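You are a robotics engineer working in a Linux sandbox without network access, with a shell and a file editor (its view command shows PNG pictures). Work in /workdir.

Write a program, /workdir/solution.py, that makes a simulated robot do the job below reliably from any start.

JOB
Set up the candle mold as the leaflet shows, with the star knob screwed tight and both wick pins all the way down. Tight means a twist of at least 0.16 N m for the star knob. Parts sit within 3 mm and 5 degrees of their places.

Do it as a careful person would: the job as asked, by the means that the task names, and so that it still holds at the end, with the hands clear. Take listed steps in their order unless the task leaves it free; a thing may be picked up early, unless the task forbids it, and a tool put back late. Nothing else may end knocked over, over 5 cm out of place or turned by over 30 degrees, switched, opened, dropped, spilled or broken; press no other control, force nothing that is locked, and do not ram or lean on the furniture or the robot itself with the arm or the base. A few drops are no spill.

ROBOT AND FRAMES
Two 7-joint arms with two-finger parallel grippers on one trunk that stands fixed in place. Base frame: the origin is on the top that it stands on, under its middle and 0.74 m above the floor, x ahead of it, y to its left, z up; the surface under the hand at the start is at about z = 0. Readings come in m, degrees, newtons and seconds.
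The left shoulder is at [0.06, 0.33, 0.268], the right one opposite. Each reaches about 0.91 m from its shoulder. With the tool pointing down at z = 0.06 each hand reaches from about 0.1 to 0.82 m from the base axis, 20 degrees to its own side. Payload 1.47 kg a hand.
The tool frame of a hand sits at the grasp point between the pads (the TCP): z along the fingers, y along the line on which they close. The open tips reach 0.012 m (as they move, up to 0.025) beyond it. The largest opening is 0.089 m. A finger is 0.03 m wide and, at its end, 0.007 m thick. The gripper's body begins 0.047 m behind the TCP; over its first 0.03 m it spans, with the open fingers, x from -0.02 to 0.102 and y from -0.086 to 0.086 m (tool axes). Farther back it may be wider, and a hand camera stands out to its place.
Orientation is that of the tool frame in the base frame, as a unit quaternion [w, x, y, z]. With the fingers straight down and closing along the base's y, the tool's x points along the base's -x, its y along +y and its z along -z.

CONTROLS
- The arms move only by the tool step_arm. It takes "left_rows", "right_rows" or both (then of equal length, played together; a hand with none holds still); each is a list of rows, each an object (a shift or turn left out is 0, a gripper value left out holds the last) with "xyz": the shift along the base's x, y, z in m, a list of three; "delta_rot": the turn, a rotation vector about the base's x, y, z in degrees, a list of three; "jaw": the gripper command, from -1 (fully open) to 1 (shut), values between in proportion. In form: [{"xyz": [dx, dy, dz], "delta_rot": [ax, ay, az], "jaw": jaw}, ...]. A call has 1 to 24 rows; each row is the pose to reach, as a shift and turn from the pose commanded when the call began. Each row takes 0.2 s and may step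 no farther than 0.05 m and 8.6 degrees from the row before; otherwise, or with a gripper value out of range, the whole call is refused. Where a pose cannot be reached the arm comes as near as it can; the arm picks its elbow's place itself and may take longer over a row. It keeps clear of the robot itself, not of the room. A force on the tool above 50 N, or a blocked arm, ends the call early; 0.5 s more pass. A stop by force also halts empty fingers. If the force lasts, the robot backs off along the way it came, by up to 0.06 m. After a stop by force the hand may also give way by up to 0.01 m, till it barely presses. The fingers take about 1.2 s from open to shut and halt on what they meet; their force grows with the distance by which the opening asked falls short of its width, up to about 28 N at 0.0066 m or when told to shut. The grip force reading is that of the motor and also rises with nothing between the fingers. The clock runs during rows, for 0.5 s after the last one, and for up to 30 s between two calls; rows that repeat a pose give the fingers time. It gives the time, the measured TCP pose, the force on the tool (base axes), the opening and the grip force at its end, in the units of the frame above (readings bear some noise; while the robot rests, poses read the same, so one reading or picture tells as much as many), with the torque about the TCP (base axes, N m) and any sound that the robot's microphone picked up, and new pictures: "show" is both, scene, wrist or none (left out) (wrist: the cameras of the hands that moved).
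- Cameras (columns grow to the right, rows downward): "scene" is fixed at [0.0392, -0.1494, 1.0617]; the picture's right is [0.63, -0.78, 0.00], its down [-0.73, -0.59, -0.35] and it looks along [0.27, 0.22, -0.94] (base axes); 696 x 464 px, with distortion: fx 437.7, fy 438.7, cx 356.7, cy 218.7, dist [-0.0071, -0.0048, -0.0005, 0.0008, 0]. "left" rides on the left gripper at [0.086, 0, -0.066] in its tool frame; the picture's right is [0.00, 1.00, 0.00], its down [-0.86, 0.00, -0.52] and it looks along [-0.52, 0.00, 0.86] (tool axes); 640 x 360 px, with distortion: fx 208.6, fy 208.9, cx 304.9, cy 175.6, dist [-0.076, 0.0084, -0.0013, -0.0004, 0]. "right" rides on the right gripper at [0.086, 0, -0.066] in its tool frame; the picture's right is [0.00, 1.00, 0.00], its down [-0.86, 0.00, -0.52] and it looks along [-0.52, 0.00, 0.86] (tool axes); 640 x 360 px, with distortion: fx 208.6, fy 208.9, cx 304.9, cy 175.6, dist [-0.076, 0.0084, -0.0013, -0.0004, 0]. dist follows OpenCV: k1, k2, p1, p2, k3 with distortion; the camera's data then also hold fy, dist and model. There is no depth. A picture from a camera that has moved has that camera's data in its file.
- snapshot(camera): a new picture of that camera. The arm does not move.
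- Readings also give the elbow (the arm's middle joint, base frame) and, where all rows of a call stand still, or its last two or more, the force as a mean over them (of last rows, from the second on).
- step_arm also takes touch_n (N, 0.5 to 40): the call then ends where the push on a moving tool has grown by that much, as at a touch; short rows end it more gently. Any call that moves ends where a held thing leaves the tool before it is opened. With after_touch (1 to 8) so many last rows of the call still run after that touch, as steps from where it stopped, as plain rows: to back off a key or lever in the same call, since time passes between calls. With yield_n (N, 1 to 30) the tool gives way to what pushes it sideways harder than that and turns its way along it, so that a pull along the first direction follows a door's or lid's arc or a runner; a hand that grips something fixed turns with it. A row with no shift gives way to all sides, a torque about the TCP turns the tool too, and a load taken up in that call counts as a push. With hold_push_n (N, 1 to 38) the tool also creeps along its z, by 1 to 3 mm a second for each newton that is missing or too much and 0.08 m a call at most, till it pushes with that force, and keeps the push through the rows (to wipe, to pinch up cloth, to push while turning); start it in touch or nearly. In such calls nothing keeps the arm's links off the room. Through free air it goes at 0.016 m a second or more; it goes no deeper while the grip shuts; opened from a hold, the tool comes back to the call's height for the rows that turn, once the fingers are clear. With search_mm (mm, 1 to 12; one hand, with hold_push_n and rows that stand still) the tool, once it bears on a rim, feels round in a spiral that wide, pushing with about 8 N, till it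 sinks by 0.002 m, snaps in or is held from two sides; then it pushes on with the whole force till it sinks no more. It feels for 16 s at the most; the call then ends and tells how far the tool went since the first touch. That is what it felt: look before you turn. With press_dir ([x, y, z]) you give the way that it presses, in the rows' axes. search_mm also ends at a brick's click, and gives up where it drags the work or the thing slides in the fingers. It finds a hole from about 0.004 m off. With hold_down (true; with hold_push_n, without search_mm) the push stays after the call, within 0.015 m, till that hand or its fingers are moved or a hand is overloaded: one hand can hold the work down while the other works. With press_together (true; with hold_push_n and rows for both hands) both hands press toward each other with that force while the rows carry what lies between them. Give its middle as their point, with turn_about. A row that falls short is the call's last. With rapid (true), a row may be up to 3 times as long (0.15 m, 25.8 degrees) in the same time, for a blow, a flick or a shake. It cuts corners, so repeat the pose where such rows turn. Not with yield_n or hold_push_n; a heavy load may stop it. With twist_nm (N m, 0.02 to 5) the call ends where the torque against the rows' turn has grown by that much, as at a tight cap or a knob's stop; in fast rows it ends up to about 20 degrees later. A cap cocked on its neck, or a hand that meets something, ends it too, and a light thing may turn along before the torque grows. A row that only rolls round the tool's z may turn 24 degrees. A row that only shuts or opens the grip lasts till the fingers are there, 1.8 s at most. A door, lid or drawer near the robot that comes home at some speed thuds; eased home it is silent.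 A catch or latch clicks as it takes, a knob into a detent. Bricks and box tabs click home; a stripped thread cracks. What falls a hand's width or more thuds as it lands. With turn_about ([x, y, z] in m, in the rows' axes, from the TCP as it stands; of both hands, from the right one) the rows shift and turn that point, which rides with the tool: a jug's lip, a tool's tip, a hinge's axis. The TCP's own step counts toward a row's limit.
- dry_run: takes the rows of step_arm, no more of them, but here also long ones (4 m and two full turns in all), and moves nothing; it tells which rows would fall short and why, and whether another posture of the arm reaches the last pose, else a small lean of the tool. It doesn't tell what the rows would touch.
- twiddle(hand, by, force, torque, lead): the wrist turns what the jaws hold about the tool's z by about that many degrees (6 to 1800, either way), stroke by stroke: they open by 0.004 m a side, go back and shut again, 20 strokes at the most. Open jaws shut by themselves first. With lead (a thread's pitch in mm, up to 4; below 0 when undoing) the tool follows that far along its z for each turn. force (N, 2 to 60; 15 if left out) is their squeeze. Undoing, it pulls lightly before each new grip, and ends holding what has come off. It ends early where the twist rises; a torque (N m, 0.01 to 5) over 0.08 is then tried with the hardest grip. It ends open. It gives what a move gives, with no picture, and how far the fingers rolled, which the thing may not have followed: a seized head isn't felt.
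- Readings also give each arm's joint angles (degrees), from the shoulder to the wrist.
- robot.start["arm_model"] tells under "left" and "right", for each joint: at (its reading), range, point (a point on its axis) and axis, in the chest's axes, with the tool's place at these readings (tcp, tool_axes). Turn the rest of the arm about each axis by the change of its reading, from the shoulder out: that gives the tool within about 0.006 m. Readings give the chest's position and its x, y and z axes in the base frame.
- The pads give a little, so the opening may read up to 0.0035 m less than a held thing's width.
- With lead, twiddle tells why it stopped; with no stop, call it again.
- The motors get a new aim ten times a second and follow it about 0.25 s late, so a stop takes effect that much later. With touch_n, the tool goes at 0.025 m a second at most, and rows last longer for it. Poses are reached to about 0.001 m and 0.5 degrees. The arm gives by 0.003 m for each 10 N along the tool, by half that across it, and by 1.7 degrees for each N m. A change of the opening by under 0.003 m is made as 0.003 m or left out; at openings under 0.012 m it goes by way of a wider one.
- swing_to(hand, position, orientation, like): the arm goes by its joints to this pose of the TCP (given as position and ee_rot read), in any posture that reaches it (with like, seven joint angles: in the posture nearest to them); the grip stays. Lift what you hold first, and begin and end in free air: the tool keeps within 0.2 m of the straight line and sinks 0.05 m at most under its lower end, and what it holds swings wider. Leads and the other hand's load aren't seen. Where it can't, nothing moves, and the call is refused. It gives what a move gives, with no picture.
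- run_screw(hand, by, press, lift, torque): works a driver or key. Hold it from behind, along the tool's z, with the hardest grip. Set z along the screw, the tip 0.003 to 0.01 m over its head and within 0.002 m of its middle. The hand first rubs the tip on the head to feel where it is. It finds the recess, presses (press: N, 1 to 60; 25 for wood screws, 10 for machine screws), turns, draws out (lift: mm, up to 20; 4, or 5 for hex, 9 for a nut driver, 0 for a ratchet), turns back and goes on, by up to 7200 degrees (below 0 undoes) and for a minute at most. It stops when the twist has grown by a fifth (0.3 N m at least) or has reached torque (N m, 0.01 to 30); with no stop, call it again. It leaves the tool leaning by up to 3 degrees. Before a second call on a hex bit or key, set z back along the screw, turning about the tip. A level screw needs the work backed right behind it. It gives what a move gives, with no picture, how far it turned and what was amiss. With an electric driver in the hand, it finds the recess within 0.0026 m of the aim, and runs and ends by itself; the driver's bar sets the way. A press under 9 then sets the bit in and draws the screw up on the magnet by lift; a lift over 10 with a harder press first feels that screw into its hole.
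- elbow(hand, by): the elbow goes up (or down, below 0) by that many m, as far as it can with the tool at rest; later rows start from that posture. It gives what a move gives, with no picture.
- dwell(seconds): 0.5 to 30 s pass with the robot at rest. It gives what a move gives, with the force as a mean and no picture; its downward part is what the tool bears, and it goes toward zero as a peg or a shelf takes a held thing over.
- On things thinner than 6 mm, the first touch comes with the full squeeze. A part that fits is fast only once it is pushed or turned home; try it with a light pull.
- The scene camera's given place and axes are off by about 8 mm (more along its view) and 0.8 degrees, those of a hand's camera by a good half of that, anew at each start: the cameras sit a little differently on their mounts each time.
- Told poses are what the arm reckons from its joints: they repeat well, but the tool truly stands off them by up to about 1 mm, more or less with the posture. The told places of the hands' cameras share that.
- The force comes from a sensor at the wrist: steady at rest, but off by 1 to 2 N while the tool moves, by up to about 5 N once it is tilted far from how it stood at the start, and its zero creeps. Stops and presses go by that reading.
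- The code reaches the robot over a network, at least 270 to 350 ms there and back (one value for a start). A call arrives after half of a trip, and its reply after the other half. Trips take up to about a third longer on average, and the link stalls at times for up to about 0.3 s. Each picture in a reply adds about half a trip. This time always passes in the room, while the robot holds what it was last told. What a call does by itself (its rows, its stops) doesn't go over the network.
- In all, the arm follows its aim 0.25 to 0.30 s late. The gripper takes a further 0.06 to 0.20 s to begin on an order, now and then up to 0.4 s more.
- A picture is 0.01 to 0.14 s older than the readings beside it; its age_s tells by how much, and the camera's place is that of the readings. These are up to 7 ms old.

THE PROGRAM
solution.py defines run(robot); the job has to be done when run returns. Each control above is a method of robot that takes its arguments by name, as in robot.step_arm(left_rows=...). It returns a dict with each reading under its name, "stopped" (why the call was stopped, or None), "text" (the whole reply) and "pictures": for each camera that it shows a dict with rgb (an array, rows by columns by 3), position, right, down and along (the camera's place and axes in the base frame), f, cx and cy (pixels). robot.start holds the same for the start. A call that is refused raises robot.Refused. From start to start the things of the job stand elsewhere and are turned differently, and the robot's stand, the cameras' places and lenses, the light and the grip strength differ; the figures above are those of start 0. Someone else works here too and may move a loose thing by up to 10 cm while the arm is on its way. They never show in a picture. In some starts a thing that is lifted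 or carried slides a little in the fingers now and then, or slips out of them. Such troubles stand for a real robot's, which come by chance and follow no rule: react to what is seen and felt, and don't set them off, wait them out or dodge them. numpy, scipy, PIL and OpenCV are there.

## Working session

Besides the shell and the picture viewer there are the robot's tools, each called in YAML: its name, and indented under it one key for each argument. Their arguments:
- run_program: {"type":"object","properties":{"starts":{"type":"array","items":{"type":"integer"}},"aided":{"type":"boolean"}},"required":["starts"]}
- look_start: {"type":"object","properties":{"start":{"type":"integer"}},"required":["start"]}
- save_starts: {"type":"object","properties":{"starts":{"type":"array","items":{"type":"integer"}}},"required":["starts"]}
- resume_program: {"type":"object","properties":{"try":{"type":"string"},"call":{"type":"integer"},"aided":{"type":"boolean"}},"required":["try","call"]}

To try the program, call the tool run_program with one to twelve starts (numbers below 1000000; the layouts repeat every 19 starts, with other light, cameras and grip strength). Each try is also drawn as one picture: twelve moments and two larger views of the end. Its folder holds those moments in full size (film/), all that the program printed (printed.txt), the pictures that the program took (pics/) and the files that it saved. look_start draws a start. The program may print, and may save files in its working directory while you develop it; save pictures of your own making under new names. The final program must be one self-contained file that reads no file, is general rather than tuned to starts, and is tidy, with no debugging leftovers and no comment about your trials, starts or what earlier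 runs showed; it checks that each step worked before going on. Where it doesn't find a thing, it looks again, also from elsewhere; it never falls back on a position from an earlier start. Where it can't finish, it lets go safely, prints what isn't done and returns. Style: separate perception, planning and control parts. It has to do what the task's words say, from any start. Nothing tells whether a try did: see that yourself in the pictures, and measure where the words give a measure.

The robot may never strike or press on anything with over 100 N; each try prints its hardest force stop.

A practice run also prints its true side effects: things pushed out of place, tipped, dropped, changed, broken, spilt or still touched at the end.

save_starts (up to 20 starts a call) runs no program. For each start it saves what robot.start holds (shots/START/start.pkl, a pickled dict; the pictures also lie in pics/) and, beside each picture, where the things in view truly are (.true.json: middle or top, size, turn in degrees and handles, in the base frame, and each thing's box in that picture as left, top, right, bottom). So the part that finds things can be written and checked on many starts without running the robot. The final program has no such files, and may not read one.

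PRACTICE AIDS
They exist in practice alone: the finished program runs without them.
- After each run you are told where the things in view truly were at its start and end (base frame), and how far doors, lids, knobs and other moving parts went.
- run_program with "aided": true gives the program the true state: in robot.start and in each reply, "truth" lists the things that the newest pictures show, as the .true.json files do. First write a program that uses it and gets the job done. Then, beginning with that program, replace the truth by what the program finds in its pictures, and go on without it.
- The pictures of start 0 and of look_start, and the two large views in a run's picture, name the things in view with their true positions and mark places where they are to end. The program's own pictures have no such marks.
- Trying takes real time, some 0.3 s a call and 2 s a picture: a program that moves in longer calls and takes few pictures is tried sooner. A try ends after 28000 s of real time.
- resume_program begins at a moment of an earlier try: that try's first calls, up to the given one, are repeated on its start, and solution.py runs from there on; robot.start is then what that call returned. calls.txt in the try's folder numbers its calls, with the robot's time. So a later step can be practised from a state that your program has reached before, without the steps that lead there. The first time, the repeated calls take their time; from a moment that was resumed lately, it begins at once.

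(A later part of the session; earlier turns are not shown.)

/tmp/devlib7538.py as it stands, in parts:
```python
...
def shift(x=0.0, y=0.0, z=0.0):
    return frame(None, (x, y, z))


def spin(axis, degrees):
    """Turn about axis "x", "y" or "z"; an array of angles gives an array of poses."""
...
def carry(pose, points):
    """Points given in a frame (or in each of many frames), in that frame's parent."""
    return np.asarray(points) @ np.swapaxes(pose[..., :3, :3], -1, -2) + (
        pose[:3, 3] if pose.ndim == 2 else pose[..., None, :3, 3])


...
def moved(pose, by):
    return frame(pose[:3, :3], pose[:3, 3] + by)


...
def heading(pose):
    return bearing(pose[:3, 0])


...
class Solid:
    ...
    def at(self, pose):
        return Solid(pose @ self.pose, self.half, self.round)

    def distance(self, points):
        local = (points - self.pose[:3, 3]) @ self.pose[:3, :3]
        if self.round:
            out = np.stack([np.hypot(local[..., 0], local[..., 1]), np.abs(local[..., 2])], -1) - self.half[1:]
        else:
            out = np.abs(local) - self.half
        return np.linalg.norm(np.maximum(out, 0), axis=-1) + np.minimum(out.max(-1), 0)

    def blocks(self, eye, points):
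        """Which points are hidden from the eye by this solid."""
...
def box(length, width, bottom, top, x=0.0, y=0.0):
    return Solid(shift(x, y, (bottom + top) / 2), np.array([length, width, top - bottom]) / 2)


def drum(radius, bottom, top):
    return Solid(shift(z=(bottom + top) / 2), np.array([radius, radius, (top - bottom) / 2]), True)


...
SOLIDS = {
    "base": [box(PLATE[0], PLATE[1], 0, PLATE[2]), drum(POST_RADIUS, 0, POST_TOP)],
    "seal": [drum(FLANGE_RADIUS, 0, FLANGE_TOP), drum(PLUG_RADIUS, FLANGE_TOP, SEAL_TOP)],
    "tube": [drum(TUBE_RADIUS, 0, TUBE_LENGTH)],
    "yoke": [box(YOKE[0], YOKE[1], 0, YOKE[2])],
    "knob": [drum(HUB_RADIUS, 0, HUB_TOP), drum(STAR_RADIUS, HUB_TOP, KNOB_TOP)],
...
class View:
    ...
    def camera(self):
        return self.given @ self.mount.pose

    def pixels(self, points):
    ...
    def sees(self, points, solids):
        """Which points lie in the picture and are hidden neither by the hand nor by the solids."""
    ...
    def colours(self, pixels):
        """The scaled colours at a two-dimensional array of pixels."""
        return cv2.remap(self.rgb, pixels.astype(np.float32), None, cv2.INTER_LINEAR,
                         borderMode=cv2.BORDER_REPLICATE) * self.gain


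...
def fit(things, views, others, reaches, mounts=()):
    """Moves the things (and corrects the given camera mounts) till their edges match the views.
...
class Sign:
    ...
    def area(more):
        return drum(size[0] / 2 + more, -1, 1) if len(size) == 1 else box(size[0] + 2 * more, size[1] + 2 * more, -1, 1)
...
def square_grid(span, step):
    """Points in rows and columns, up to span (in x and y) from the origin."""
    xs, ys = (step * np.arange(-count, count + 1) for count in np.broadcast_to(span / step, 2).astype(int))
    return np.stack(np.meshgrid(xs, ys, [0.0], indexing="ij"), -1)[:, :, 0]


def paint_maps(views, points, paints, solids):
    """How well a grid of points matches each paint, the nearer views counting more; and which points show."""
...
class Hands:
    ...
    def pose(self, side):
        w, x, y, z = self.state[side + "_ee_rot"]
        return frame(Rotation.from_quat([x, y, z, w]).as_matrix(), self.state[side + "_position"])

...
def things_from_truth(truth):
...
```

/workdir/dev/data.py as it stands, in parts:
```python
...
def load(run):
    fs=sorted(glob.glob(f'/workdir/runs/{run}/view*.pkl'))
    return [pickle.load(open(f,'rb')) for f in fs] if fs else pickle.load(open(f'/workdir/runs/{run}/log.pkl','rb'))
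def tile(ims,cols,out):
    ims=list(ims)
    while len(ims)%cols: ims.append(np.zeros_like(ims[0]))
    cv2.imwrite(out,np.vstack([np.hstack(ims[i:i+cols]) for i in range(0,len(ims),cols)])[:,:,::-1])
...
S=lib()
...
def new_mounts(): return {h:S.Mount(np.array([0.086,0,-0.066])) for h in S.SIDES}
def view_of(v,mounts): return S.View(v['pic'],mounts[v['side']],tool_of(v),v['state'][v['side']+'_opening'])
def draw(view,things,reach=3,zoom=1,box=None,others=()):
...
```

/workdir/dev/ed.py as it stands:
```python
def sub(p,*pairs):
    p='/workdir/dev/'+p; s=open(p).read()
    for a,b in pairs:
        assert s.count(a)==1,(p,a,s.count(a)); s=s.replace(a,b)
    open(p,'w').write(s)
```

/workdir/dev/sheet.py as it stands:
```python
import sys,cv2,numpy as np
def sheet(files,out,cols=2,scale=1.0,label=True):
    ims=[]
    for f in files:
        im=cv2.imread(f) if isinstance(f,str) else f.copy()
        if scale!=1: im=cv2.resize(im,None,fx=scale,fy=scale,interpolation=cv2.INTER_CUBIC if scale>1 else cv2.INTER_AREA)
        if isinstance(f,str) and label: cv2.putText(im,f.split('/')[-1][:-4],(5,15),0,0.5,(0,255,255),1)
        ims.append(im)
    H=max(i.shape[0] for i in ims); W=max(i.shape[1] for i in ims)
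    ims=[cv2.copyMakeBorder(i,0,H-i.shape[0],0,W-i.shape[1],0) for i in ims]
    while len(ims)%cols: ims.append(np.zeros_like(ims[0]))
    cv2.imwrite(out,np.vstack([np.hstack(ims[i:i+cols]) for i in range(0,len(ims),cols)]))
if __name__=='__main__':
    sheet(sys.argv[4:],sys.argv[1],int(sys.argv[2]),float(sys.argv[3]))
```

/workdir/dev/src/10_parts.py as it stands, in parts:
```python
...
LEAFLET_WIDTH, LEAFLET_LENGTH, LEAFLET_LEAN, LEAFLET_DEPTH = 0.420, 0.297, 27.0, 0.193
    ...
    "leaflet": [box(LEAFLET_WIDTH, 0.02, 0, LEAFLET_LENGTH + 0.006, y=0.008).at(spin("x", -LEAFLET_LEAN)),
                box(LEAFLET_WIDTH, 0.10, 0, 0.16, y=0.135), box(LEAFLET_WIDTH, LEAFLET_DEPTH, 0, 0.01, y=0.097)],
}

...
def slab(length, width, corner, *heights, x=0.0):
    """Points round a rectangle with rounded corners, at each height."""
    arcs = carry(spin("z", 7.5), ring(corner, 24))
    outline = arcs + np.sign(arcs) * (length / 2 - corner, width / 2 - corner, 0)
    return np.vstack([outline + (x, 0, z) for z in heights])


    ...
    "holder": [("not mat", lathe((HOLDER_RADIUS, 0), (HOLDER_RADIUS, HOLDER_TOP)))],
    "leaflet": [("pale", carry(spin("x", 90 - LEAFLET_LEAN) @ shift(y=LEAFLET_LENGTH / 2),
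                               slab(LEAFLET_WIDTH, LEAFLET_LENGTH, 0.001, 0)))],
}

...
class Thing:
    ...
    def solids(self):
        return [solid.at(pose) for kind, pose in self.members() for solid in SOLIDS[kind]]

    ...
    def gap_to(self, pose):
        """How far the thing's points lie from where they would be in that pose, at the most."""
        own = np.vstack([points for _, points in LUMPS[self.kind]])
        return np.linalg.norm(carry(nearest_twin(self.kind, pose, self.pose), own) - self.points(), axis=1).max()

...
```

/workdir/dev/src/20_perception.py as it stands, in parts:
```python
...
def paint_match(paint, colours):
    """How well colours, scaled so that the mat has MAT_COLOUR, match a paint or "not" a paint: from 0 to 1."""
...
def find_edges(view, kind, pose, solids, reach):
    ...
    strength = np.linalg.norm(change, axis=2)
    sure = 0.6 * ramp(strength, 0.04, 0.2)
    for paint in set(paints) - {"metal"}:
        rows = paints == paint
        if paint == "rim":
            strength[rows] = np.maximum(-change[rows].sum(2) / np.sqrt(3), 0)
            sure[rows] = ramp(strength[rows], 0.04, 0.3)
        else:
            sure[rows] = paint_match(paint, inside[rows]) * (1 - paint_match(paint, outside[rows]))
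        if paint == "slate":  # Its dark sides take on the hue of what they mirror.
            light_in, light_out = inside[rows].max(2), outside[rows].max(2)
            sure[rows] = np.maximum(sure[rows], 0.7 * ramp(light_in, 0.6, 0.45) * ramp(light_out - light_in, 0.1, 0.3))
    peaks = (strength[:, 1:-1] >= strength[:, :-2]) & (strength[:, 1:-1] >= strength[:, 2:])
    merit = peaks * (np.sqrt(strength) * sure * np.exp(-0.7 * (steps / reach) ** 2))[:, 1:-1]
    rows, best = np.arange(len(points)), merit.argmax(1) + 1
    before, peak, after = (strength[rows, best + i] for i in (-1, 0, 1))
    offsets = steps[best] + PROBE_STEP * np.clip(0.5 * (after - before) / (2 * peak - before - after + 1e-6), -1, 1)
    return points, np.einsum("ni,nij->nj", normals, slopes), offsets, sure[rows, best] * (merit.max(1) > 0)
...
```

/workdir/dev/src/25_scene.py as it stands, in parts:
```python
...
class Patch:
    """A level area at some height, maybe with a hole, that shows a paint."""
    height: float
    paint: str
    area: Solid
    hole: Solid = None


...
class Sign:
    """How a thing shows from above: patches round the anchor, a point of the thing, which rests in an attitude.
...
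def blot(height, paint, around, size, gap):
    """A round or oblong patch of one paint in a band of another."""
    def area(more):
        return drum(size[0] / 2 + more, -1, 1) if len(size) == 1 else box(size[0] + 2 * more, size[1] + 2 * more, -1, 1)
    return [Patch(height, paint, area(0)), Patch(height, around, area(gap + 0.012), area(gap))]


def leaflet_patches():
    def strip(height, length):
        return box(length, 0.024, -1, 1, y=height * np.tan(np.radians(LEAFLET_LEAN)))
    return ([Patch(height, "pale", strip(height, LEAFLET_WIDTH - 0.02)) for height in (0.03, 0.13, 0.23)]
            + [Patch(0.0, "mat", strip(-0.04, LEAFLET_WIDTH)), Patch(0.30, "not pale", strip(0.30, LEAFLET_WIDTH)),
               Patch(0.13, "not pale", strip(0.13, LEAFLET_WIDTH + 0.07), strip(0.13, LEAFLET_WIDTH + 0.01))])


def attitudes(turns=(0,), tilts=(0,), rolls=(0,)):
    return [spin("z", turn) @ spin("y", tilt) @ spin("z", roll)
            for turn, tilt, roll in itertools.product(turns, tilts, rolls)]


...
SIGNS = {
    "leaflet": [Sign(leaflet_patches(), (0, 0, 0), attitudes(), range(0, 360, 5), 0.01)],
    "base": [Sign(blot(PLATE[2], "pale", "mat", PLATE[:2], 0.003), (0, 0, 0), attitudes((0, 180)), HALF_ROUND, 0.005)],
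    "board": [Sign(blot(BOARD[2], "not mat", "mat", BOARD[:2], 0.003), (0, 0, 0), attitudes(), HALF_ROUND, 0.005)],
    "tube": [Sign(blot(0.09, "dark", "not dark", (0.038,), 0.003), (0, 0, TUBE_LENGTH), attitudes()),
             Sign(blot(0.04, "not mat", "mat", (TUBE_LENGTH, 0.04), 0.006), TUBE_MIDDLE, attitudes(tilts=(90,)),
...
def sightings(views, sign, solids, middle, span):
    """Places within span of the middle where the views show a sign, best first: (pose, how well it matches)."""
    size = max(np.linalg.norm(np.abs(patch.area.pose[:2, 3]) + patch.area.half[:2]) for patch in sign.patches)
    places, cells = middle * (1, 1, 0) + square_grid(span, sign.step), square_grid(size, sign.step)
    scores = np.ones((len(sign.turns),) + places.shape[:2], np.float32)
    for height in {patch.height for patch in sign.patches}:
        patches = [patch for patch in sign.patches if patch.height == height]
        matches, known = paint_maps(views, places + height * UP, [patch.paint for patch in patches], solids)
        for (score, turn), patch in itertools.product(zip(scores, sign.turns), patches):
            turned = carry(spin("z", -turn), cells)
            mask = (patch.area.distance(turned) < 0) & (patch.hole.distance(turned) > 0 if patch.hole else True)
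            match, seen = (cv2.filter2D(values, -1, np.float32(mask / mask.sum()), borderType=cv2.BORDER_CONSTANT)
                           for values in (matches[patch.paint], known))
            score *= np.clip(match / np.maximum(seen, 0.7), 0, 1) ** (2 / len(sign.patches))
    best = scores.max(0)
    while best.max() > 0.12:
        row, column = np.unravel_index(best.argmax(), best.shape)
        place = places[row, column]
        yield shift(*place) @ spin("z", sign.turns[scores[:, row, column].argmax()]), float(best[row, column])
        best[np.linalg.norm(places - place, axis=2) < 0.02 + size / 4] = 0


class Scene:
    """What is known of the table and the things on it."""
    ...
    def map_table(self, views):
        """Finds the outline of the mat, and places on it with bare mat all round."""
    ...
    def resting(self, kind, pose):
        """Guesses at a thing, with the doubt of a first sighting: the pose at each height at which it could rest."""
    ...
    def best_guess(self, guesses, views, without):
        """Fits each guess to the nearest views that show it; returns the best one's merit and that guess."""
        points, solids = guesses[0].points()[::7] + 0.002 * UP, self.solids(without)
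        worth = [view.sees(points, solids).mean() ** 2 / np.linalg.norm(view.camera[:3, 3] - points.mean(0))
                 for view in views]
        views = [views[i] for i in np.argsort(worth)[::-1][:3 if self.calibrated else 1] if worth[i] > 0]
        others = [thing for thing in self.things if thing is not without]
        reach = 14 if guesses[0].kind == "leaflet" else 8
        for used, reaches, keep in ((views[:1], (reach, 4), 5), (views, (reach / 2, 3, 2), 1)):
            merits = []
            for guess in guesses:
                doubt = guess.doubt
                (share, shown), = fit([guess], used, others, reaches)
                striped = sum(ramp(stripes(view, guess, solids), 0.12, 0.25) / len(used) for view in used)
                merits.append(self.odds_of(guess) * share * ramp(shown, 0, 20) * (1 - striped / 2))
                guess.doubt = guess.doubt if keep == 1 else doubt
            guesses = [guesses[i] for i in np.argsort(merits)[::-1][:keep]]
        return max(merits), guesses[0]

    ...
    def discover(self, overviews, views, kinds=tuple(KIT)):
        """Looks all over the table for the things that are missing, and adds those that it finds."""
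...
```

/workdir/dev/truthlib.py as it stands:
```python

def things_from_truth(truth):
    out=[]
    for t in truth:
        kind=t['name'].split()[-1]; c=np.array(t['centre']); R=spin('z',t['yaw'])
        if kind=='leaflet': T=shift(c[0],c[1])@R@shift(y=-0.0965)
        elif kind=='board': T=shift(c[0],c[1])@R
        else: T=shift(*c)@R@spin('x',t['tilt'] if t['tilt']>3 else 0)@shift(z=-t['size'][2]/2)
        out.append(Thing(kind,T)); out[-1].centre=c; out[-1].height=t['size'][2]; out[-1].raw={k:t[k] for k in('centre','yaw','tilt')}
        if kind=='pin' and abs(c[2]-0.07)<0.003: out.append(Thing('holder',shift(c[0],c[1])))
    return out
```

View /tmp/a.png

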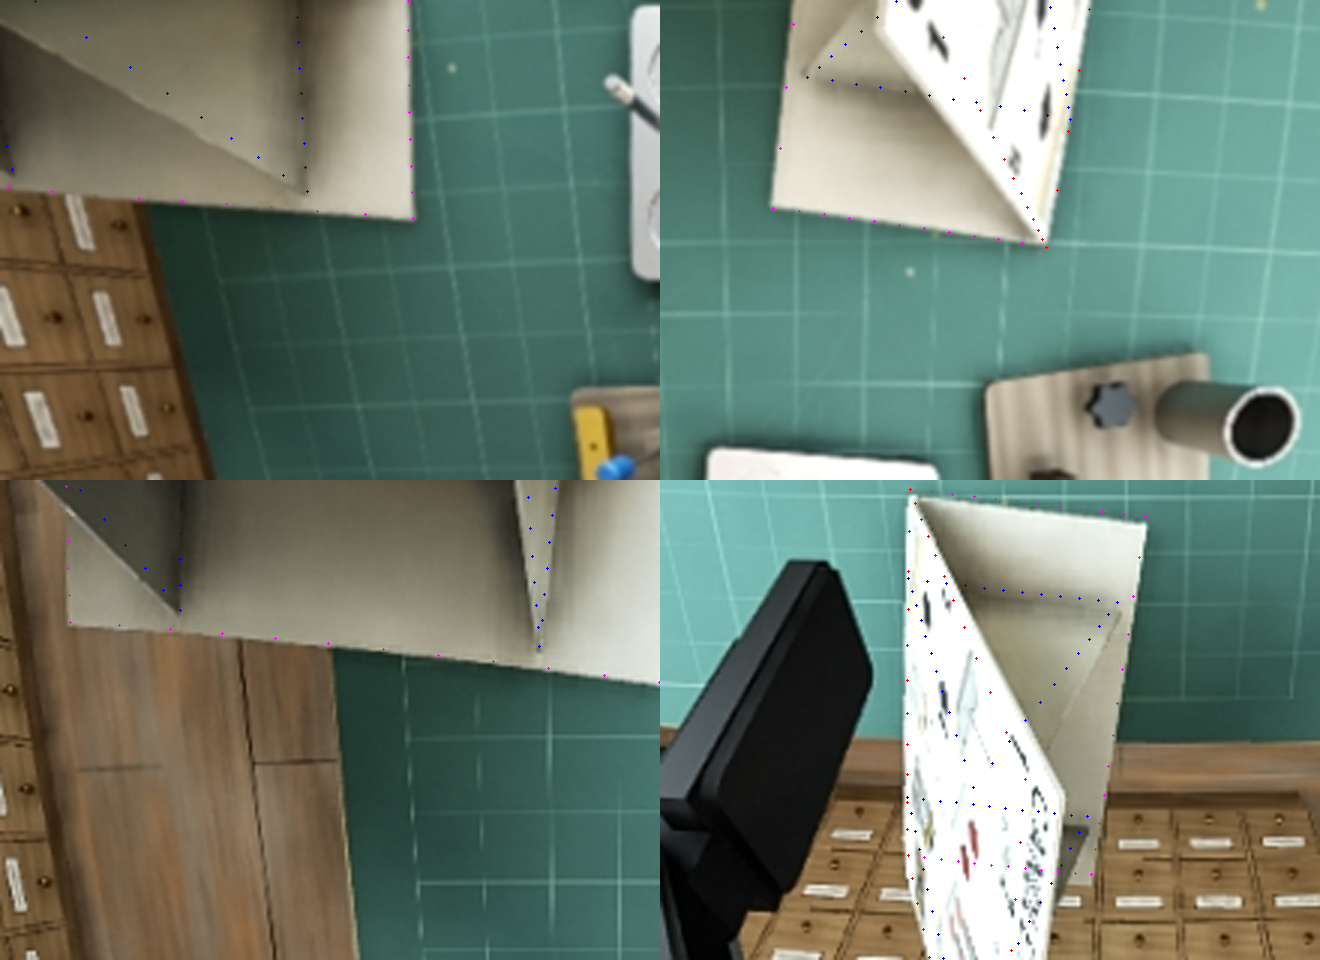

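```bash
cd /workdir/dev; export OMP_NUM_THREADS=1; python3 - <<'EOF'
from ed import sub
sub('src/10_parts.py',
("""                box(LEAFLET_WIDTH, 0.10, 0, 0.16, y=0.135), box(LEAFLET_WIDTH, LEAFLET_DEPTH, 0, 0.01, y=0.097)],
""","""                box(LEAFLET_WIDTH, 0.10, 0, 0.16, y=0.135), box(LEAFLET_WIDTH, LEAFLET_DEPTH, 0, 0.01, y=0.097),
                box(0.26, 0.025, 0, 0.26).at(shift(y=0.172) @ spin("x", 8))],
"""),
("""    "leaflet": [("pale", carry(spin("x", 90 - LEAFLET_LEAN) @ shift(y=LEAFLET_LENGTH / 2),
                               slab(LEAFLET_WIDTH, LEAFLET_LENGTH, 0.001, 0)))],
""","""    "leaflet": [("pale or not mat", carry(spin("x", rise) @ shift(y=length / 2), slab(LEAFLET_WIDTH, length, 0.001, 0)))
                for rise, length in ((90 - LEAFLET_LEAN, LEAFLET_LENGTH), (0, LEAFLET_DEPTH))],
"""))
sub('src/20_perception.py',
("""            sure[rows] = paint_match(paint, inside[rows]) * (1 - paint_match(paint, outside[rows]))
""","""            sure[rows] = np.max([paint_match(option, inside[rows]) * (1 - paint_match(option, outside[rows]))
                                 for option in paint.split(" or ")], 0)
"""))
sub('src/25_scene.py',
('''    """A level area at some height, maybe with a hole, that shows a paint."""
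    height: float
    paint: str
    area: Solid
    hole: Solid = None
''','''    """A level area at some height, maybe with a hole, that shows a paint, and how much that counts."""
    height: float
    paint: str
    area: Solid
    hole: Solid = None
    weight: float = 1.0
'''),
("** (2 / len(sign.patches))","** (2 * patch.weight / len(sign.patches))"),
('''def leaflet_patches():
    def strip(height, length):
        return box(length, 0.024, -1, 1, y=height * np.tan(np.radians(LEAFLET_LEAN)))
    return ([Patch(height, "pale", strip(height, LEAFLET_WIDTH - 0.02)) for height in (0.03, 0.13, 0.23)]
            + [Patch(0.0, "mat", strip(-0.04, LEAFLET_WIDTH)), Patch(0.30, "not pale", strip(0.30, LEAFLET_WIDTH)),
               Patch(0.13, "not pale", strip(0.13, LEAFLET_WIDTH + 0.07), strip(0.13, LEAFLET_WIDTH + 0.01))])
''','''def leaflet_strip(height, more=0.0):
    """Where a level plane cuts the leaflet, seen from the middle of its foot, and longer by so much."""
    return box(LEAFLET_WIDTH + more, 0.024, -1, 1, y=height * np.tan(np.radians(LEAFLET_LEAN)) - LEAFLET_DEPTH / 2)


def leaflet_face():
    return ([Patch(height, "pale", leaflet_strip(height, -0.02)) for height in (0.03, 0.13, 0.23)]
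            + [Patch(0.0, "mat", leaflet_strip(-0.04)), Patch(0.30, "not pale", leaflet_strip(0.30)),
               Patch(0.13, "not pale", leaflet_strip(0.13, 0.07), leaflet_strip(0.13, 0.01))])


def leaflet_silhouette():
    """From whichever side, the leaflet and its foot hide the mat, which shows close round the foot."""
    foot, band = blot(0.0, "not mat", "mat", (LEAFLET_WIDTH - 0.02, LEAFLET_DEPTH - 0.02), 0.02)
    hiding = [foot] + [Patch(height, "not mat", leaflet_strip(height, -0.02)) for height in (0.08, 0.16, 0.24)]
    return [band] + [replace(patch, weight=5) for patch in hiding]
'''),
('''    "leaflet": [Sign(leaflet_patches(), (0, 0, 0), attitudes(), range(0, 360, 5), 0.01)],
''','''    "leaflet": [Sign(patches, (0, LEAFLET_DEPTH / 2, 0), attitudes(), range(0, 360, 5), 0.01)
                for patches in (leaflet_face(), leaflet_silhouette())],
'''))
EOF
cat > s8.py <<'EOF'
from data import *
import time,itertools
COL=[S.drum(0.065,0,0.33).at(S.shift(0.06,y)) for y in(-0.33,0.33)]
runs=sys.argv[1:] or sorted(r.split('/')[-1] for r in glob.glob('/workdir/runs/01[27]*'))
for run in runs:
    V=[pickle.load(open(f,'rb')) for f in sorted(glob.glob(f'/workdir/runs/{run}/view*.pkl'))[:4]]; M=new_mounts(); W=[view_of(v,M) for v in V]
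    T=[t for v in V for t in S.things_from_truth(v['truth']) if t.kind=='leaflet'][0]; sc=S.Scene(COL); sc.map_table(W); out=run; t0=time.time()
    for sign in S.SIGNS['leaflet']:
        out+=' |'
        on=((p,m) for p,m in S.sightings(W,sign,sc.solids(),S.TABLE_MIDDLE,S.TABLE_SPAN) if cv2.pointPolygonTest(sc.outline,p[:2,3].tolist(),False)>0)
        for p,m in itertools.islice(on,3):
            g=sc.resting('leaflet',S.moved(p,-p[:3,:3]@sign.anchor)); e0=g[0].gap_to(T.pose); merit,g=sc.best_guess(g,W,None)
            out+=f' {m*100:.0f}+{merit*100:.0f}:{e0*1000:.0f}>{g.gap_to(T.pose)*1000:.0f}'
    print(out,'%.1fs'%(time.time()-t0),flush=True)
EOF
python3 s8.py
```

```text
012_start19 | 82+66:16>14 58+48:97>102 51+28:88>113 | 70+66:10>14 59+8:412>435 53+20:423>417 2.3s
012_start21 | 65+73:10>26 53+15:87>101 46+7:214>225 | 71+73:10>26 65+17:422>427 57+39:465>456 2.3s
012_start22 | 66+73:15>14 52+12:102>98 46+8:232>250 | 69+79:13>17 63+15:439>434 58+39:465>454 2.3s
012_start23 | 57+70:30>31 50+6:134>155 40+15:332>307 | 70+72:13>32 50+39:453>447 49+5:440>445 2.2s
012_start24 | 58+71:14>18 48+51:101>94 41+11:357>356 | 75+72:19>18 48+33:426>436 28+1:408>408 2.3s
012_start26 | 75+73:29>12 59+45:118>118 49+56:73>33 | 71+33:13>24 55+5:415>414 47+5:540>532 2.3s
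012_start27 | 84+27:12>31 60+24:92>101 57+55:98>89 | 71+27:12>31 61+10:559>565 49+7:95>118 2.4s
012_start29 | 72+37:34>25 59+6:115>102 48+20:69>103 | 71+45:13>9 54+4:417>414 52+17:428>418 2.3s
012_start32 | 57+67:31>54 46+6:111>91 42+13:355>346 | 70+69:12>54 54+7:535>532 44+37:457>457 2.3s
012_start34 | 78+72:14>15 57+44:113>125 52+24:558>553 | 74+71:25>15 57+14:538>558 33+21:99>145 2.2s
012_start35 | 51+69:41>60 46+10:125>113 42+11:477>496 | 65+75:9>13 44+33:444>459 41+8:543>540 2.2s
012_start37 | 87+27:4>10 60+52:85>63 55+30:98>113 | 68+59:11>16 57+12:421>446 55+9:420>427 2.2s
017_start39 | 56+67:27>25 47+43:114>108 42+5:486>488 | 77+67:27>25 46+33:456>458 32+35:536>542 2.1s
017_start40 | 66+78:11>27 51+14:106>93 43+5:228>246 | 69+78:10>27 62+15:434>435 58+44:465>458 2.1s
017_start41 | 67+76:13>22 53+10:102>94 46+6:225>222 | 71+76:13>22 62+19:439>446 57+38:465>448 2.2s
017_start42 | 58+69:39>33 46+5:143>162 41+6:302>313 | 69+69:4>33 48+36:457>442 44+5:441>443 2.2s
017_start43 | 54+74:14>12 48+52:107>95 41+11:403>394 | 72+74:18>12 48+34:427>447 31+6:415>420 2.2s
017_start44 | 37+26:183>163 36+22:290>262 34+5:186>198 | 53+11:180>156 30+3:368>368 19+11:518>500 2.2s
017_start45 | 70+49:38>53 56+9:128>133 48+19:63>94 | 72+39:13>20 55+4:425>416 49+20:116>102 2.2s
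017_start46 | 83+33:12>32 60+55:86>79 58+14:98>113 | 69+32:10>32 59+8:550>571 51+14:632>638 2.2s
017_start47 | 59+71:14>29 48+8:103>155 44+18:286>288 | 66+72:17>28 54+5:436>437 49+6:533>507 2.2s
017_start48 | 71+73:25>18 57+6:105>104 44+57:79>34 | 69+73:7>18 59+5:415>418 54+16:430>428 2.2s
017_start49 | 58+78:30>9 44+19:479>481 44+6:117>118 | 71+77:17>8 46+36:450>461 40+9:533>533 2.2s
017_start51 | 56+52:30>28 46+5:111>95 42+10:361>366 | 70+65:12>59 49+6:535>533 46+36:448>450 2.2s
```

```bash
cd /workdir/dev; export OMP_NUM_THREADS=1; cat > s9.py <<'EOF'
from data import *
import itertools
COL=[S.drum(0.065,0,0.33).at(S.shift(0.06,y)) for y in(-0.33,0.33)]
V=[pickle.load(open(f,'rb')) for f in sorted(glob.glob(f'/workdir/runs/017_start44/view*.pkl'))[:4]]; M=new_mounts(); W=[view_of(v,M) for v in V]
T=[t for v in V for t in S.things_from_truth(v['truth']) if t.kind=='leaflet'][0]; sc=S.Scene(COL); sc.map_table(W); print(sc.outline[:,0].round(2).tolist())
sign=S.SIGNS['leaflet'][1]
for p,m in itertools.islice(S.sightings(W,sign,sc.solids(),S.TABLE_MIDDLE,S.TABLE_SPAN),6): print(p[:2,3],S.heading(p),m)
G=S.square_grid(0.3,0.01); P=S.carry(T.pose@S.shift(y=0.0965),G); ims=[]
for patch in sign.patches:
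    ma,kn=S.paint_maps(W,P+patch.height*S.UP,[patch.paint],sc.solids()); mask=(patch.area.distance(G)<0)&(patch.hole.distance(G)>0 if patch.hole else True)
    print(patch.height,patch.paint,ma[patch.paint][mask].mean(),kn[mask].mean()); ims.append(cv2.resize(np.uint8(np.dstack([ma[patch.paint]*255,mask*120,(1-kn)*255])),None,fx=4,fy=4,interpolation=0))
tile(ims,5,'/tmp/a.png')
EOF
python3 s9.py
```

```text
[[1.0, 0.33000001311302185], [0.5, 0.3799999952316284], [0.11999999731779099, 0.3799999952316284], [0.0, 0.28999999165534973], [0.0, -0.28999999165534973], [0.10000000149011612, -0.4000000059604645], [0.10000000149011612, -0.4099999964237213], [0.11999999731779099, -0.4099999964237213], [0.6000000238418579, -0.4000000059604645], [0.7400000095367432, -0.4000000059604645], [1.0, -0.3199999928474426]]
[0.27 0.47] -175.00000000000003 0.6264391541481018
[0.26 0.57] 90.0 0.6261584758758545
[0.36 0.48] -175.00000000000003 0.5831392407417297
[0.53 0.35] 110.0 0.5314643979072571
[0.36 0.57] 130.0 0.5003301501274109
[0.19 0.51] -24.999999999999986 0.47982561588287354
0.0 mat 0.52509695 0.98876405
0.0 not mat 0.9999997 1.0
0.08 not mat 0.8205126 0.82051283
0.16 not mat 0.5128204 0.51282054
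0.24 not mat 0.23076919 0.23076923
```

```bash
cd /workdir/dev; export OMP_NUM_THREADS=1; python3 - <<'EOF'
from ed import sub
sub('src/25_scene.py',
('''    """A level area at some height, maybe with a hole, that shows a paint, and how much that counts."""
''','''    """A level area at some height, maybe with a hole, that shows a paint.

    A strict patch may be out of view, but counts heavily where it shows another paint.
    """
'''),
("    weight: float = 1.0\n","    strict: bool = False\n"),
("""            score *= np.clip(match / np.maximum(seen, 0.7), 0, 1) ** (2 * patch.weight / len(sign.patches))
""","""            share = (match + 1 - seen) ** 5 if patch.strict else match / np.maximum(seen, 0.7)
            score *= np.clip(share, 0, 1) ** (2 / len(sign.patches))
"""),
("replace(patch, weight=5)","replace(patch, strict=True)"),
('''    "leaflet": [Sign(patches, (0, LEAFLET_DEPTH / 2, 0), attitudes(), range(0, 360, 5), 0.01)
                for patches in (leaflet_face(), leaflet_silhouette())],
''','''    "leaflet": [Sign(patches, (0, LEAFLET_DEPTH / 2, 0), attitudes((0, 180)), range(0, 360, 5), 0.01)
                for patches in (leaflet_face(), leaflet_silhouette())],
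'''),
("""        views = [views[i] for i in np.argsort(worth)[::-1][:3 if self.calibrated else 1] if worth[i] > 0]
        others = [thing for thing in self.things if thing is not without]
        reach = 14 if guesses[0].kind == "leaflet" else 8
""","""        count, reach = (4, 14) if guesses[0].kind == "leaflet" else (3 if self.calibrated else 1, 8)
        views = [views[i] for i in np.argsort(worth)[::-1][:count] if worth[i] > 0]
        others = [thing for thing in self.things if thing is not without]
"""))
sub('s8.py',("g=sc.resting('leaflet',S.moved(p,-p[:3,:3]@sign.anchor))","g=[x for a in sign.attitudes for x in sc.resting('leaflet',S.moved(p@a,-(p@a)[:3,:3]@sign.anchor))]"))
EOF
python3 s8.py
```

```text
012_start19 | 82+35:16>14 58+18:97>557 51+22:88>546 | 70+35:10>14 59+21:447>446 59+17:546>560 2.5s
012_start21 | 65+46:10>26 53+17:87>546 46+15:214>632 | 73+25:392>608 71+46:11>26 66+17:541>529 2.5s
012_start22 | 66+37:15>466 52+35:102>532 46+12:232>643 | 73+30:397>619 70+37:15>466 66+27:546>538 2.4s
012_start23 | 57+29:30>29 50+10:134>541 40+10:332>308 | 70+29:13>29 66+21:398>688 66+9:626>287 2.4s
012_start24 | 58+44:14>11 48+24:101>93 41+9:357>349 | 82+44:5>11 76+32:546>562 69+12:327>678 2.5s
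012_start26 | 75+32:29>12 59+17:118>112 49+26:73>29 | 71+27:13>9 64+10:542>549 55+7:415>510 2.5s
012_start27 | 84+29:12>468 60+27:92>532 57+33:98>89 | 71+29:12>468 62+11:559>564 51+12:642>635 2.5s
012_start29 | 72+28:34>468 59+13:115>581 48+20:69>543 | 71+33:13>12 61+16:564>567 58+24:457>418 2.5s
012_start32 | 57+42:31>4 46+12:111>533 42+9:355>499 | 72+27:12>31 66+13:613>246 62+17:542>139 2.5s
012_start34 | 78+43:14>15 57+31:113>127 52+33:558>61 | 74+30:25>15 69+30:547>70 53+12:631>164 2.5s
012_start35 | 51+34:41>24 46+18:125>111 42+11:477>415 | 81+44:9>6 69+16:559>551 65+30:402>455 2.5s
012_start37 | 87+35:4>466 60+25:85>74 55+28:98>553 | 68+49:11>16 57+11:421>449 55+11:420>444 2.5s
017_start39 | 56+47:27>11 47+20:114>107 42+7:486>444 | 80+50:9>7 76+32:542>539 69+15:355>672 2.4s
017_start40 | 66+45:11>473 51+38:106>543 43+14:228>631 | 72+29:392>622 71+45:11>473 67+34:541>533 2.5s
017_start41 | 67+41:13>21 53+34:102>532 46+15:225>635 | 73+27:397>612 71+40:15>22 66+7:603>294 2.5s
017_start42 | 58+28:39>27 46+8:143>547 41+7:302>312 | 71+26:4>31 66+8:626>621 65+20:425>694 2.5s
017_start43 | 54+32:14>12 48+27:107>95 41+12:403>467 | 80+33:5>12 75+22:560>561 69+11:652>650 2.5s
017_start44 | 37+31:183>164 36+20:290>258 34+5:186>197 | 78+71:20>2 58+10:487>253 47+15:558>559 2.5s
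017_start45 | 70+18:38>472 56+12:128>556 48+14:63>528 | 72+18:13>17 60+12:608>167 55+8:425>522 2.5s
017_start46 | 83+26:12>467 60+20:86>547 58+24:98>555 | 69+27:10>465 60+17:550>106 53+11:632>638 2.6s
017_start47 | 59+41:14>25 48+30:103>535 44+10:286>287 | 66+41:17>25 65+9:624>286 61+24:434>702 2.5s
017_start48 | 71+46:25>18 57+16:105>562 44+32:79>45 | 69+47:7>18 60+14:570>576 60+16:448>432 2.5s
017_start49 | 58+47:30>5 44+20:479>416 44+19:117>587 | 78+47:14>6 71+32:546>551 68+19:383>691 2.4s
017_start51 | 56+36:30>21 46+12:111>539 42+7:361>497 | 72+38:12>474 66+14:594>217 60+38:421>466 2.5s
```

```bash
cd /workdir/dev; export OMP_NUM_THREADS=1; python3 - <<'EOF'
from ed import sub
sub('src/25_scene.py',
('''    "leaflet": [Sign(patches, (0, LEAFLET_DEPTH / 2, 0), attitudes((0, 180)), range(0, 360, 5), 0.01)
                for patches in (leaflet_face(), leaflet_silhouette())],
''','''    "leaflet": [Sign(patches, (0, LEAFLET_DEPTH / 2, 0), attitudes(turns), range(0, 360, 5), 0.01)
                for patches, turns in ((leaflet_face(), (0,)), (leaflet_silhouette(), (0, 180)))],
'''),
("""        count, reach = (4, 14) if guesses[0].kind == "leaflet" else (3 if self.calibrated else 1, 8)
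        views = [views[i] for i in np.argsort(worth)[::-1][:count] if worth[i] > 0]
        others = [thing for thing in self.things if thing is not without]
""","""        views = [views[i] for i in np.argsort(worth)[::-1][:3 if self.calibrated else 1] if worth[i] > 0]
        others = [thing for thing in self.things if thing is not without]
        reach = 14 if guesses[0].kind == "leaflet" else 8
"""))
EOF
python3 s8.py; cat > s10.py <<'EOF'
from data import *
COL=[S.drum(0.065,0,0.33).at(S.shift(0.06,y)) for y in(-0.33,0.33)]; ims=[]
for run in sys.argv[1:]:
    V=[pickle.load(open(f,'rb')) for f in sorted(glob.glob(f'/workdir/runs/{run}/view*.pkl'))[:4]]; M=new_mounts(); W=[view_of(v,M) for v in V]
    sc=S.Scene(COL); sc.map_table(W); sc.discover(W,W,('leaflet',)); ims+=[cv2.resize(draw(w,sc.things,4),None,fx=0.75,fy=0.75,interpolation=cv2.INTER_AREA) for w in W]
tile(ims,4,'/tmp/a.png')
EOF
python3 s10.py 012_start32 012_start27 017_start45 012_start21
```

```text
012_start19 | 82+66:16>14 58+48:97>102 51+28:88>113 | 70+66:10>14 59+32:447>454 59+29:546>113 2.3s
012_start21 | 65+73:10>26 53+15:87>101 46+7:214>225 | 73+44:392>607 71+74:11>27 66+27:541>536 2.3s
012_start22 | 66+73:15>14 52+12:102>98 46+8:232>250 | 73+42:397>611 70+73:15>14 66+28:546>534 2.3s
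012_start23 | 57+70:30>31 50+6:134>155 40+15:332>307 | 70+72:13>32 66+33:398>688 66+28:626>284 2.2s
012_start24 | 58+71:14>18 48+51:101>94 41+11:357>356 | 82+71:5>18 76+45:546>556 69+15:327>672 2.2s
012_start26 | 75+73:29>12 59+45:118>118 49+56:73>33 | 71+60:13>468 64+22:542>101 55+5:415>414 2.2s
012_start27 | 84+27:12>31 60+24:92>101 57+55:98>89 | 71+27:12>31 62+23:559>123 51+18:642>170 2.2s
012_start29 | 72+37:34>25 59+6:115>102 48+20:69>103 | 71+69:13>469 61+25:564>569 58+28:457>425 2.3s
012_start32 | 57+67:31>54 46+6:111>91 42+13:355>346 | 72+69:12>54 66+35:613>247 62+9:542>548 2.2s
012_start34 | 78+72:14>15 57+44:113>125 52+24:558>553 | 74+71:25>15 69+58:547>59 53+27:631>166 2.2s
012_start35 | 51+69:41>60 46+10:125>113 42+11:477>496 | 81+75:9>13 69+19:559>549 65+48:402>465 2.2s
012_start37 | 87+27:4>10 60+52:85>63 55+30:98>113 | 68+59:11>16 57+12:421>446 55+12:420>440 2.2s
017_start39 | 56+67:27>25 47+43:114>108 42+5:486>488 | 80+88:9>18 76+45:542>539 69+15:355>678 2.2s
017_start40 | 66+78:11>27 51+14:106>93 43+5:228>246 | 72+41:392>620 71+78:11>27 67+31:541>537 2.2s
017_start41 | 67+76:13>22 53+10:102>94 46+6:225>222 | 73+43:397>614 71+76:15>22 66+9:603>592 2.2s
017_start42 | 58+69:39>33 46+5:143>162 41+6:302>313 | 71+69:4>33 66+9:626>623 65+30:425>691 2.2s
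017_start43 | 54+74:14>12 48+52:107>95 41+11:403>394 | 80+74:5>12 75+35:560>563 69+18:652>280 2.2s
017_start44 | 37+26:183>163 36+22:290>262 34+5:186>198 | 78+78:20>468 58+13:487>260 47+46:558>451 2.2s
017_start45 | 70+49:38>53 56+9:128>133 48+19:63>94 | 72+66:13>468 60+29:608>164 55+4:425>416 2.2s
017_start46 | 83+33:12>32 60+55:86>79 58+14:98>113 | 69+32:10>32 60+22:550>102 53+14:632>638 2.3s
017_start47 | 59+71:14>29 48+8:103>155 44+18:286>288 | 66+72:17>28 65+26:624>294 61+39:434>706 2.2s
017_start48 | 71+73:25>18 57+6:105>104 44+57:79>34 | 69+73:7>18 60+25:570>572 60+28:448>428 2.2s
017_start49 | 58+78:30>9 44+19:479>481 44+6:117>118 | 78+77:14>8 71+29:546>556 68+28:383>693 2.2s
017_start51 | 56+52:30>28 46+5:111>95 42+10:361>366 | 72+65:12>59 66+32:594>215 60+36:421>466 2.3s
```

View /tmp/a.png

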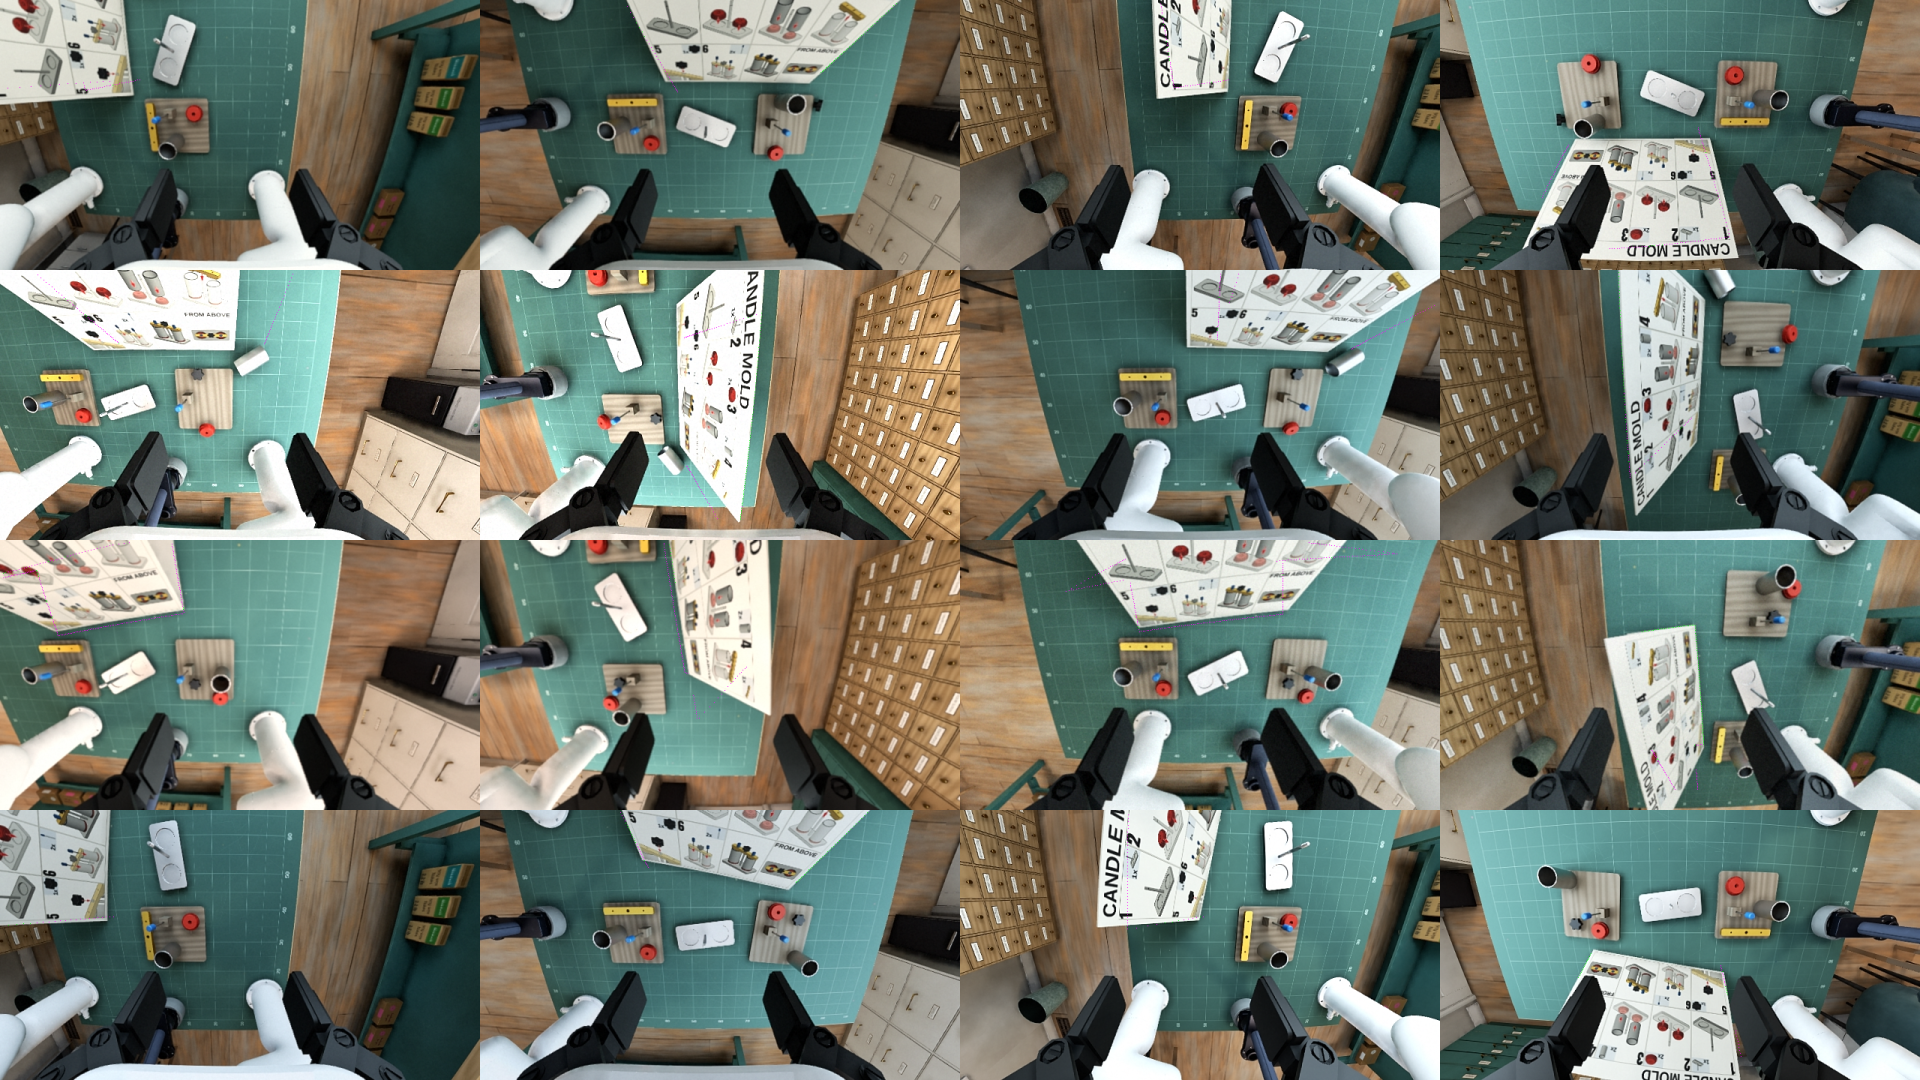

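```bash
cd /workdir/dev; export OMP_NUM_THREADS=1; cat > s11.py <<'EOF'
from data import *
import time,itertools
COL=[S.drum(0.065,0,0.33).at(S.shift(0.06,y)) for y in(-0.33,0.33)]
runs=sys.argv[1:] or sorted(r.split('/')[-1] for r in glob.glob('/workdir/runs/01[27]*'))
from scipy.optimize import minimize
for run in runs:
    V=[pickle.load(open(f,'rb')) for f in sorted(glob.glob(f'/workdir/runs/{run}/view*.pkl'))[:4]]; M=new_mounts(); W=[view_of(v,M) for v in V]
    T=[t for v in V for t in S.things_from_truth(v['truth']) if t.kind=='leaflet'][0]; sc=S.Scene(COL); sc.map_table(W); out=run; t0=time.time()
    G=(S.TABLE_MIDDLE+S.square_grid(S.TABLE_SPAN,0.01)).reshape(-1,3); G=G[[cv2.pointPolygonTest(sc.outline,p[:2].tolist(),False)>0 for p in G]]
    E=[]
    for w in W:
        P=G[w.sees(G,sc.robot)]; E.append((w.camera[:3,3],P,1-3*S.paint_match('mat',w.colours(w.pixels(P)[None]))[0]))
    tot=sum(np.maximum(e,0).sum() for _,_,e in E)
    def cover(pose):
        so=[S.SOLIDS['leaflet'][i].at(pose) for i in(0,2)]
        return sum(e@(so[0].blocks(eye,P)|so[1].blocks(eye,P)) for eye,P,e in E)/tot
    sign=S.SIGNS['leaflet'][1]; res=[]
    on=((p,m) for p,m in S.sightings(W,sign,sc.solids(),S.TABLE_MIDDLE,S.TABLE_SPAN) if cv2.pointPolygonTest(sc.outline,p[:2,3].tolist(),False)>0)
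    for p,m in itertools.islice(on,3):
        for a in sign.attitudes:
            g=sc.resting('leaflet',S.moved(p@a,-(p@a)[:3,:3]@sign.anchor))[0]; e0=g.gap_to(T.pose); c0=cover(g.pose)
            (sh,_),=S.fit([g],W,[],(14,8,5,3)); res.append((cover(g.pose),f' {m*100:.0f}:{c0*100:.0f}>{cover(g.pose)*100:.0f}({e0*1000:.0f}>{g.gap_to(T.pose)*1000:.0f})'))
    print(out,'true %.0f'%(100*cover(T.pose)),*[r for _,r in sorted(res)[::-1][:4]],'%.1fs'%(time.time()-t0),flush=True)
EOF
python3 s11.py
```

```text
012_start19 true 56  70:55>55(10>13)  59:39>39(110>124)  70:39>38(463>465)  59:35>36(546>537) 1.3s
012_start21 true 51  71:51>51(11>13)  71:43>43(469>476)  66:25>32(114>163)  66:30>32(541>533) 1.2s
012_start22 true 49  70:50>51(15>15)  70:43>43(473>479)  66:24>33(119>163)  66:29>28(546>548) 1.2s
012_start23 true 52  70:47>49(13>26)  70:37>41(475>474)  66:14>17(265>276)  66:14>14(626>614) 1.2s
012_start24 true 49  82:48>48(5>3)  82:42>42(463>463)  76:29>26(546>561)  76:25>24(99>91) 1.2s
012_start26 true 56  71:54>56(13>10)  64:36>37(542>549)  71:30>37(464>467)  64:32>32(90>97) 1.3s
012_start27 true 59  71:54>53(12>10)  62:32>33(559>557)  71:32>29(469>463)  62:22>26(100>86) 1.3s
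012_start29 true 55  71:51>52(13>13)  71:28>33(468>468)  61:34>32(121>127)  61:34>29(564>562) 1.2s
012_start32 true 54  72:48>49(12>21)  72:41>42(474>469)  62:28>31(130>131)  62:28>30(542>542) 1.2s
012_start34 true 54  74:46>48(25>15)  69:35>37(547>544)  69:24>34(89>61)  74:30>31(473>468) 1.2s
012_start35 true 50  81:49>51(9>6)  81:39>42(467>467)  69:28>30(559>557)  69:25>27(131>150) 1.2s
012_start37 true 54  68:55>56(11>16)  68:37>34(471>465)  55:25>28(420>427)  55:23>24(457>450) 1.3s
017_start39 true 49  80:47>49(9>5)  80:37>41(468>465)  76:31>31(542>540)  76:25>21(88>88) 1.2s
017_start40 true 50  71:52>52(11>16)  71:44>44(469>472)  67:25>33(114>158)  67:30>32(541>534) 1.2s
017_start41 true 51  71:51>51(15>19)  71:44>44(473>473)  66:17>17(603>595)  66:15>13(269>269) 1.2s
017_start42 true 53  71:52>53(4>15)  71:41>41(465>462)  66:15>18(266>275)  66:15>16(626>609) 1.2s
017_start43 true 47  80:46>45(5>10)  80:39>40(463>466)  75:27>25(560>561)  75:23>21(112>109) 1.2s
017_start44 true 30  78:28>30(20>2)  78:23>24(469>463)  58:13>14(260>236)  58:13>12(487>491) 1.2s
017_start45 true 57  72:53>55(13>11)  72:30>35(464>467)  60:28>30(608>598)  60:23>24(152>137) 1.2s
017_start46 true 56  69:54>56(10>10)  60:32>34(92>86)  69:33>29(468>465)  60:30>29(550>560) 1.2s
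017_start47 true 53  66:49>52(17>23)  66:38>43(465>468)  65:16>19(277>286)  65:16>17(624>616) 1.2s
017_start48 true 55  69:54>54(7>18)  69:37>36(465>465)  60:32>32(143>153)  60:28>30(570>577) 1.2s
017_start49 true 51  78:51>46(14>23)  78:43>44(468>464)  71:29>31(546>548)  71:24>20(104>106) 1.2s
017_start51 true 53  72:49>47(12>26)  72:41>40(474>471)  66:19>22(216>217)  66:19>20(594>602) 1.2s
```

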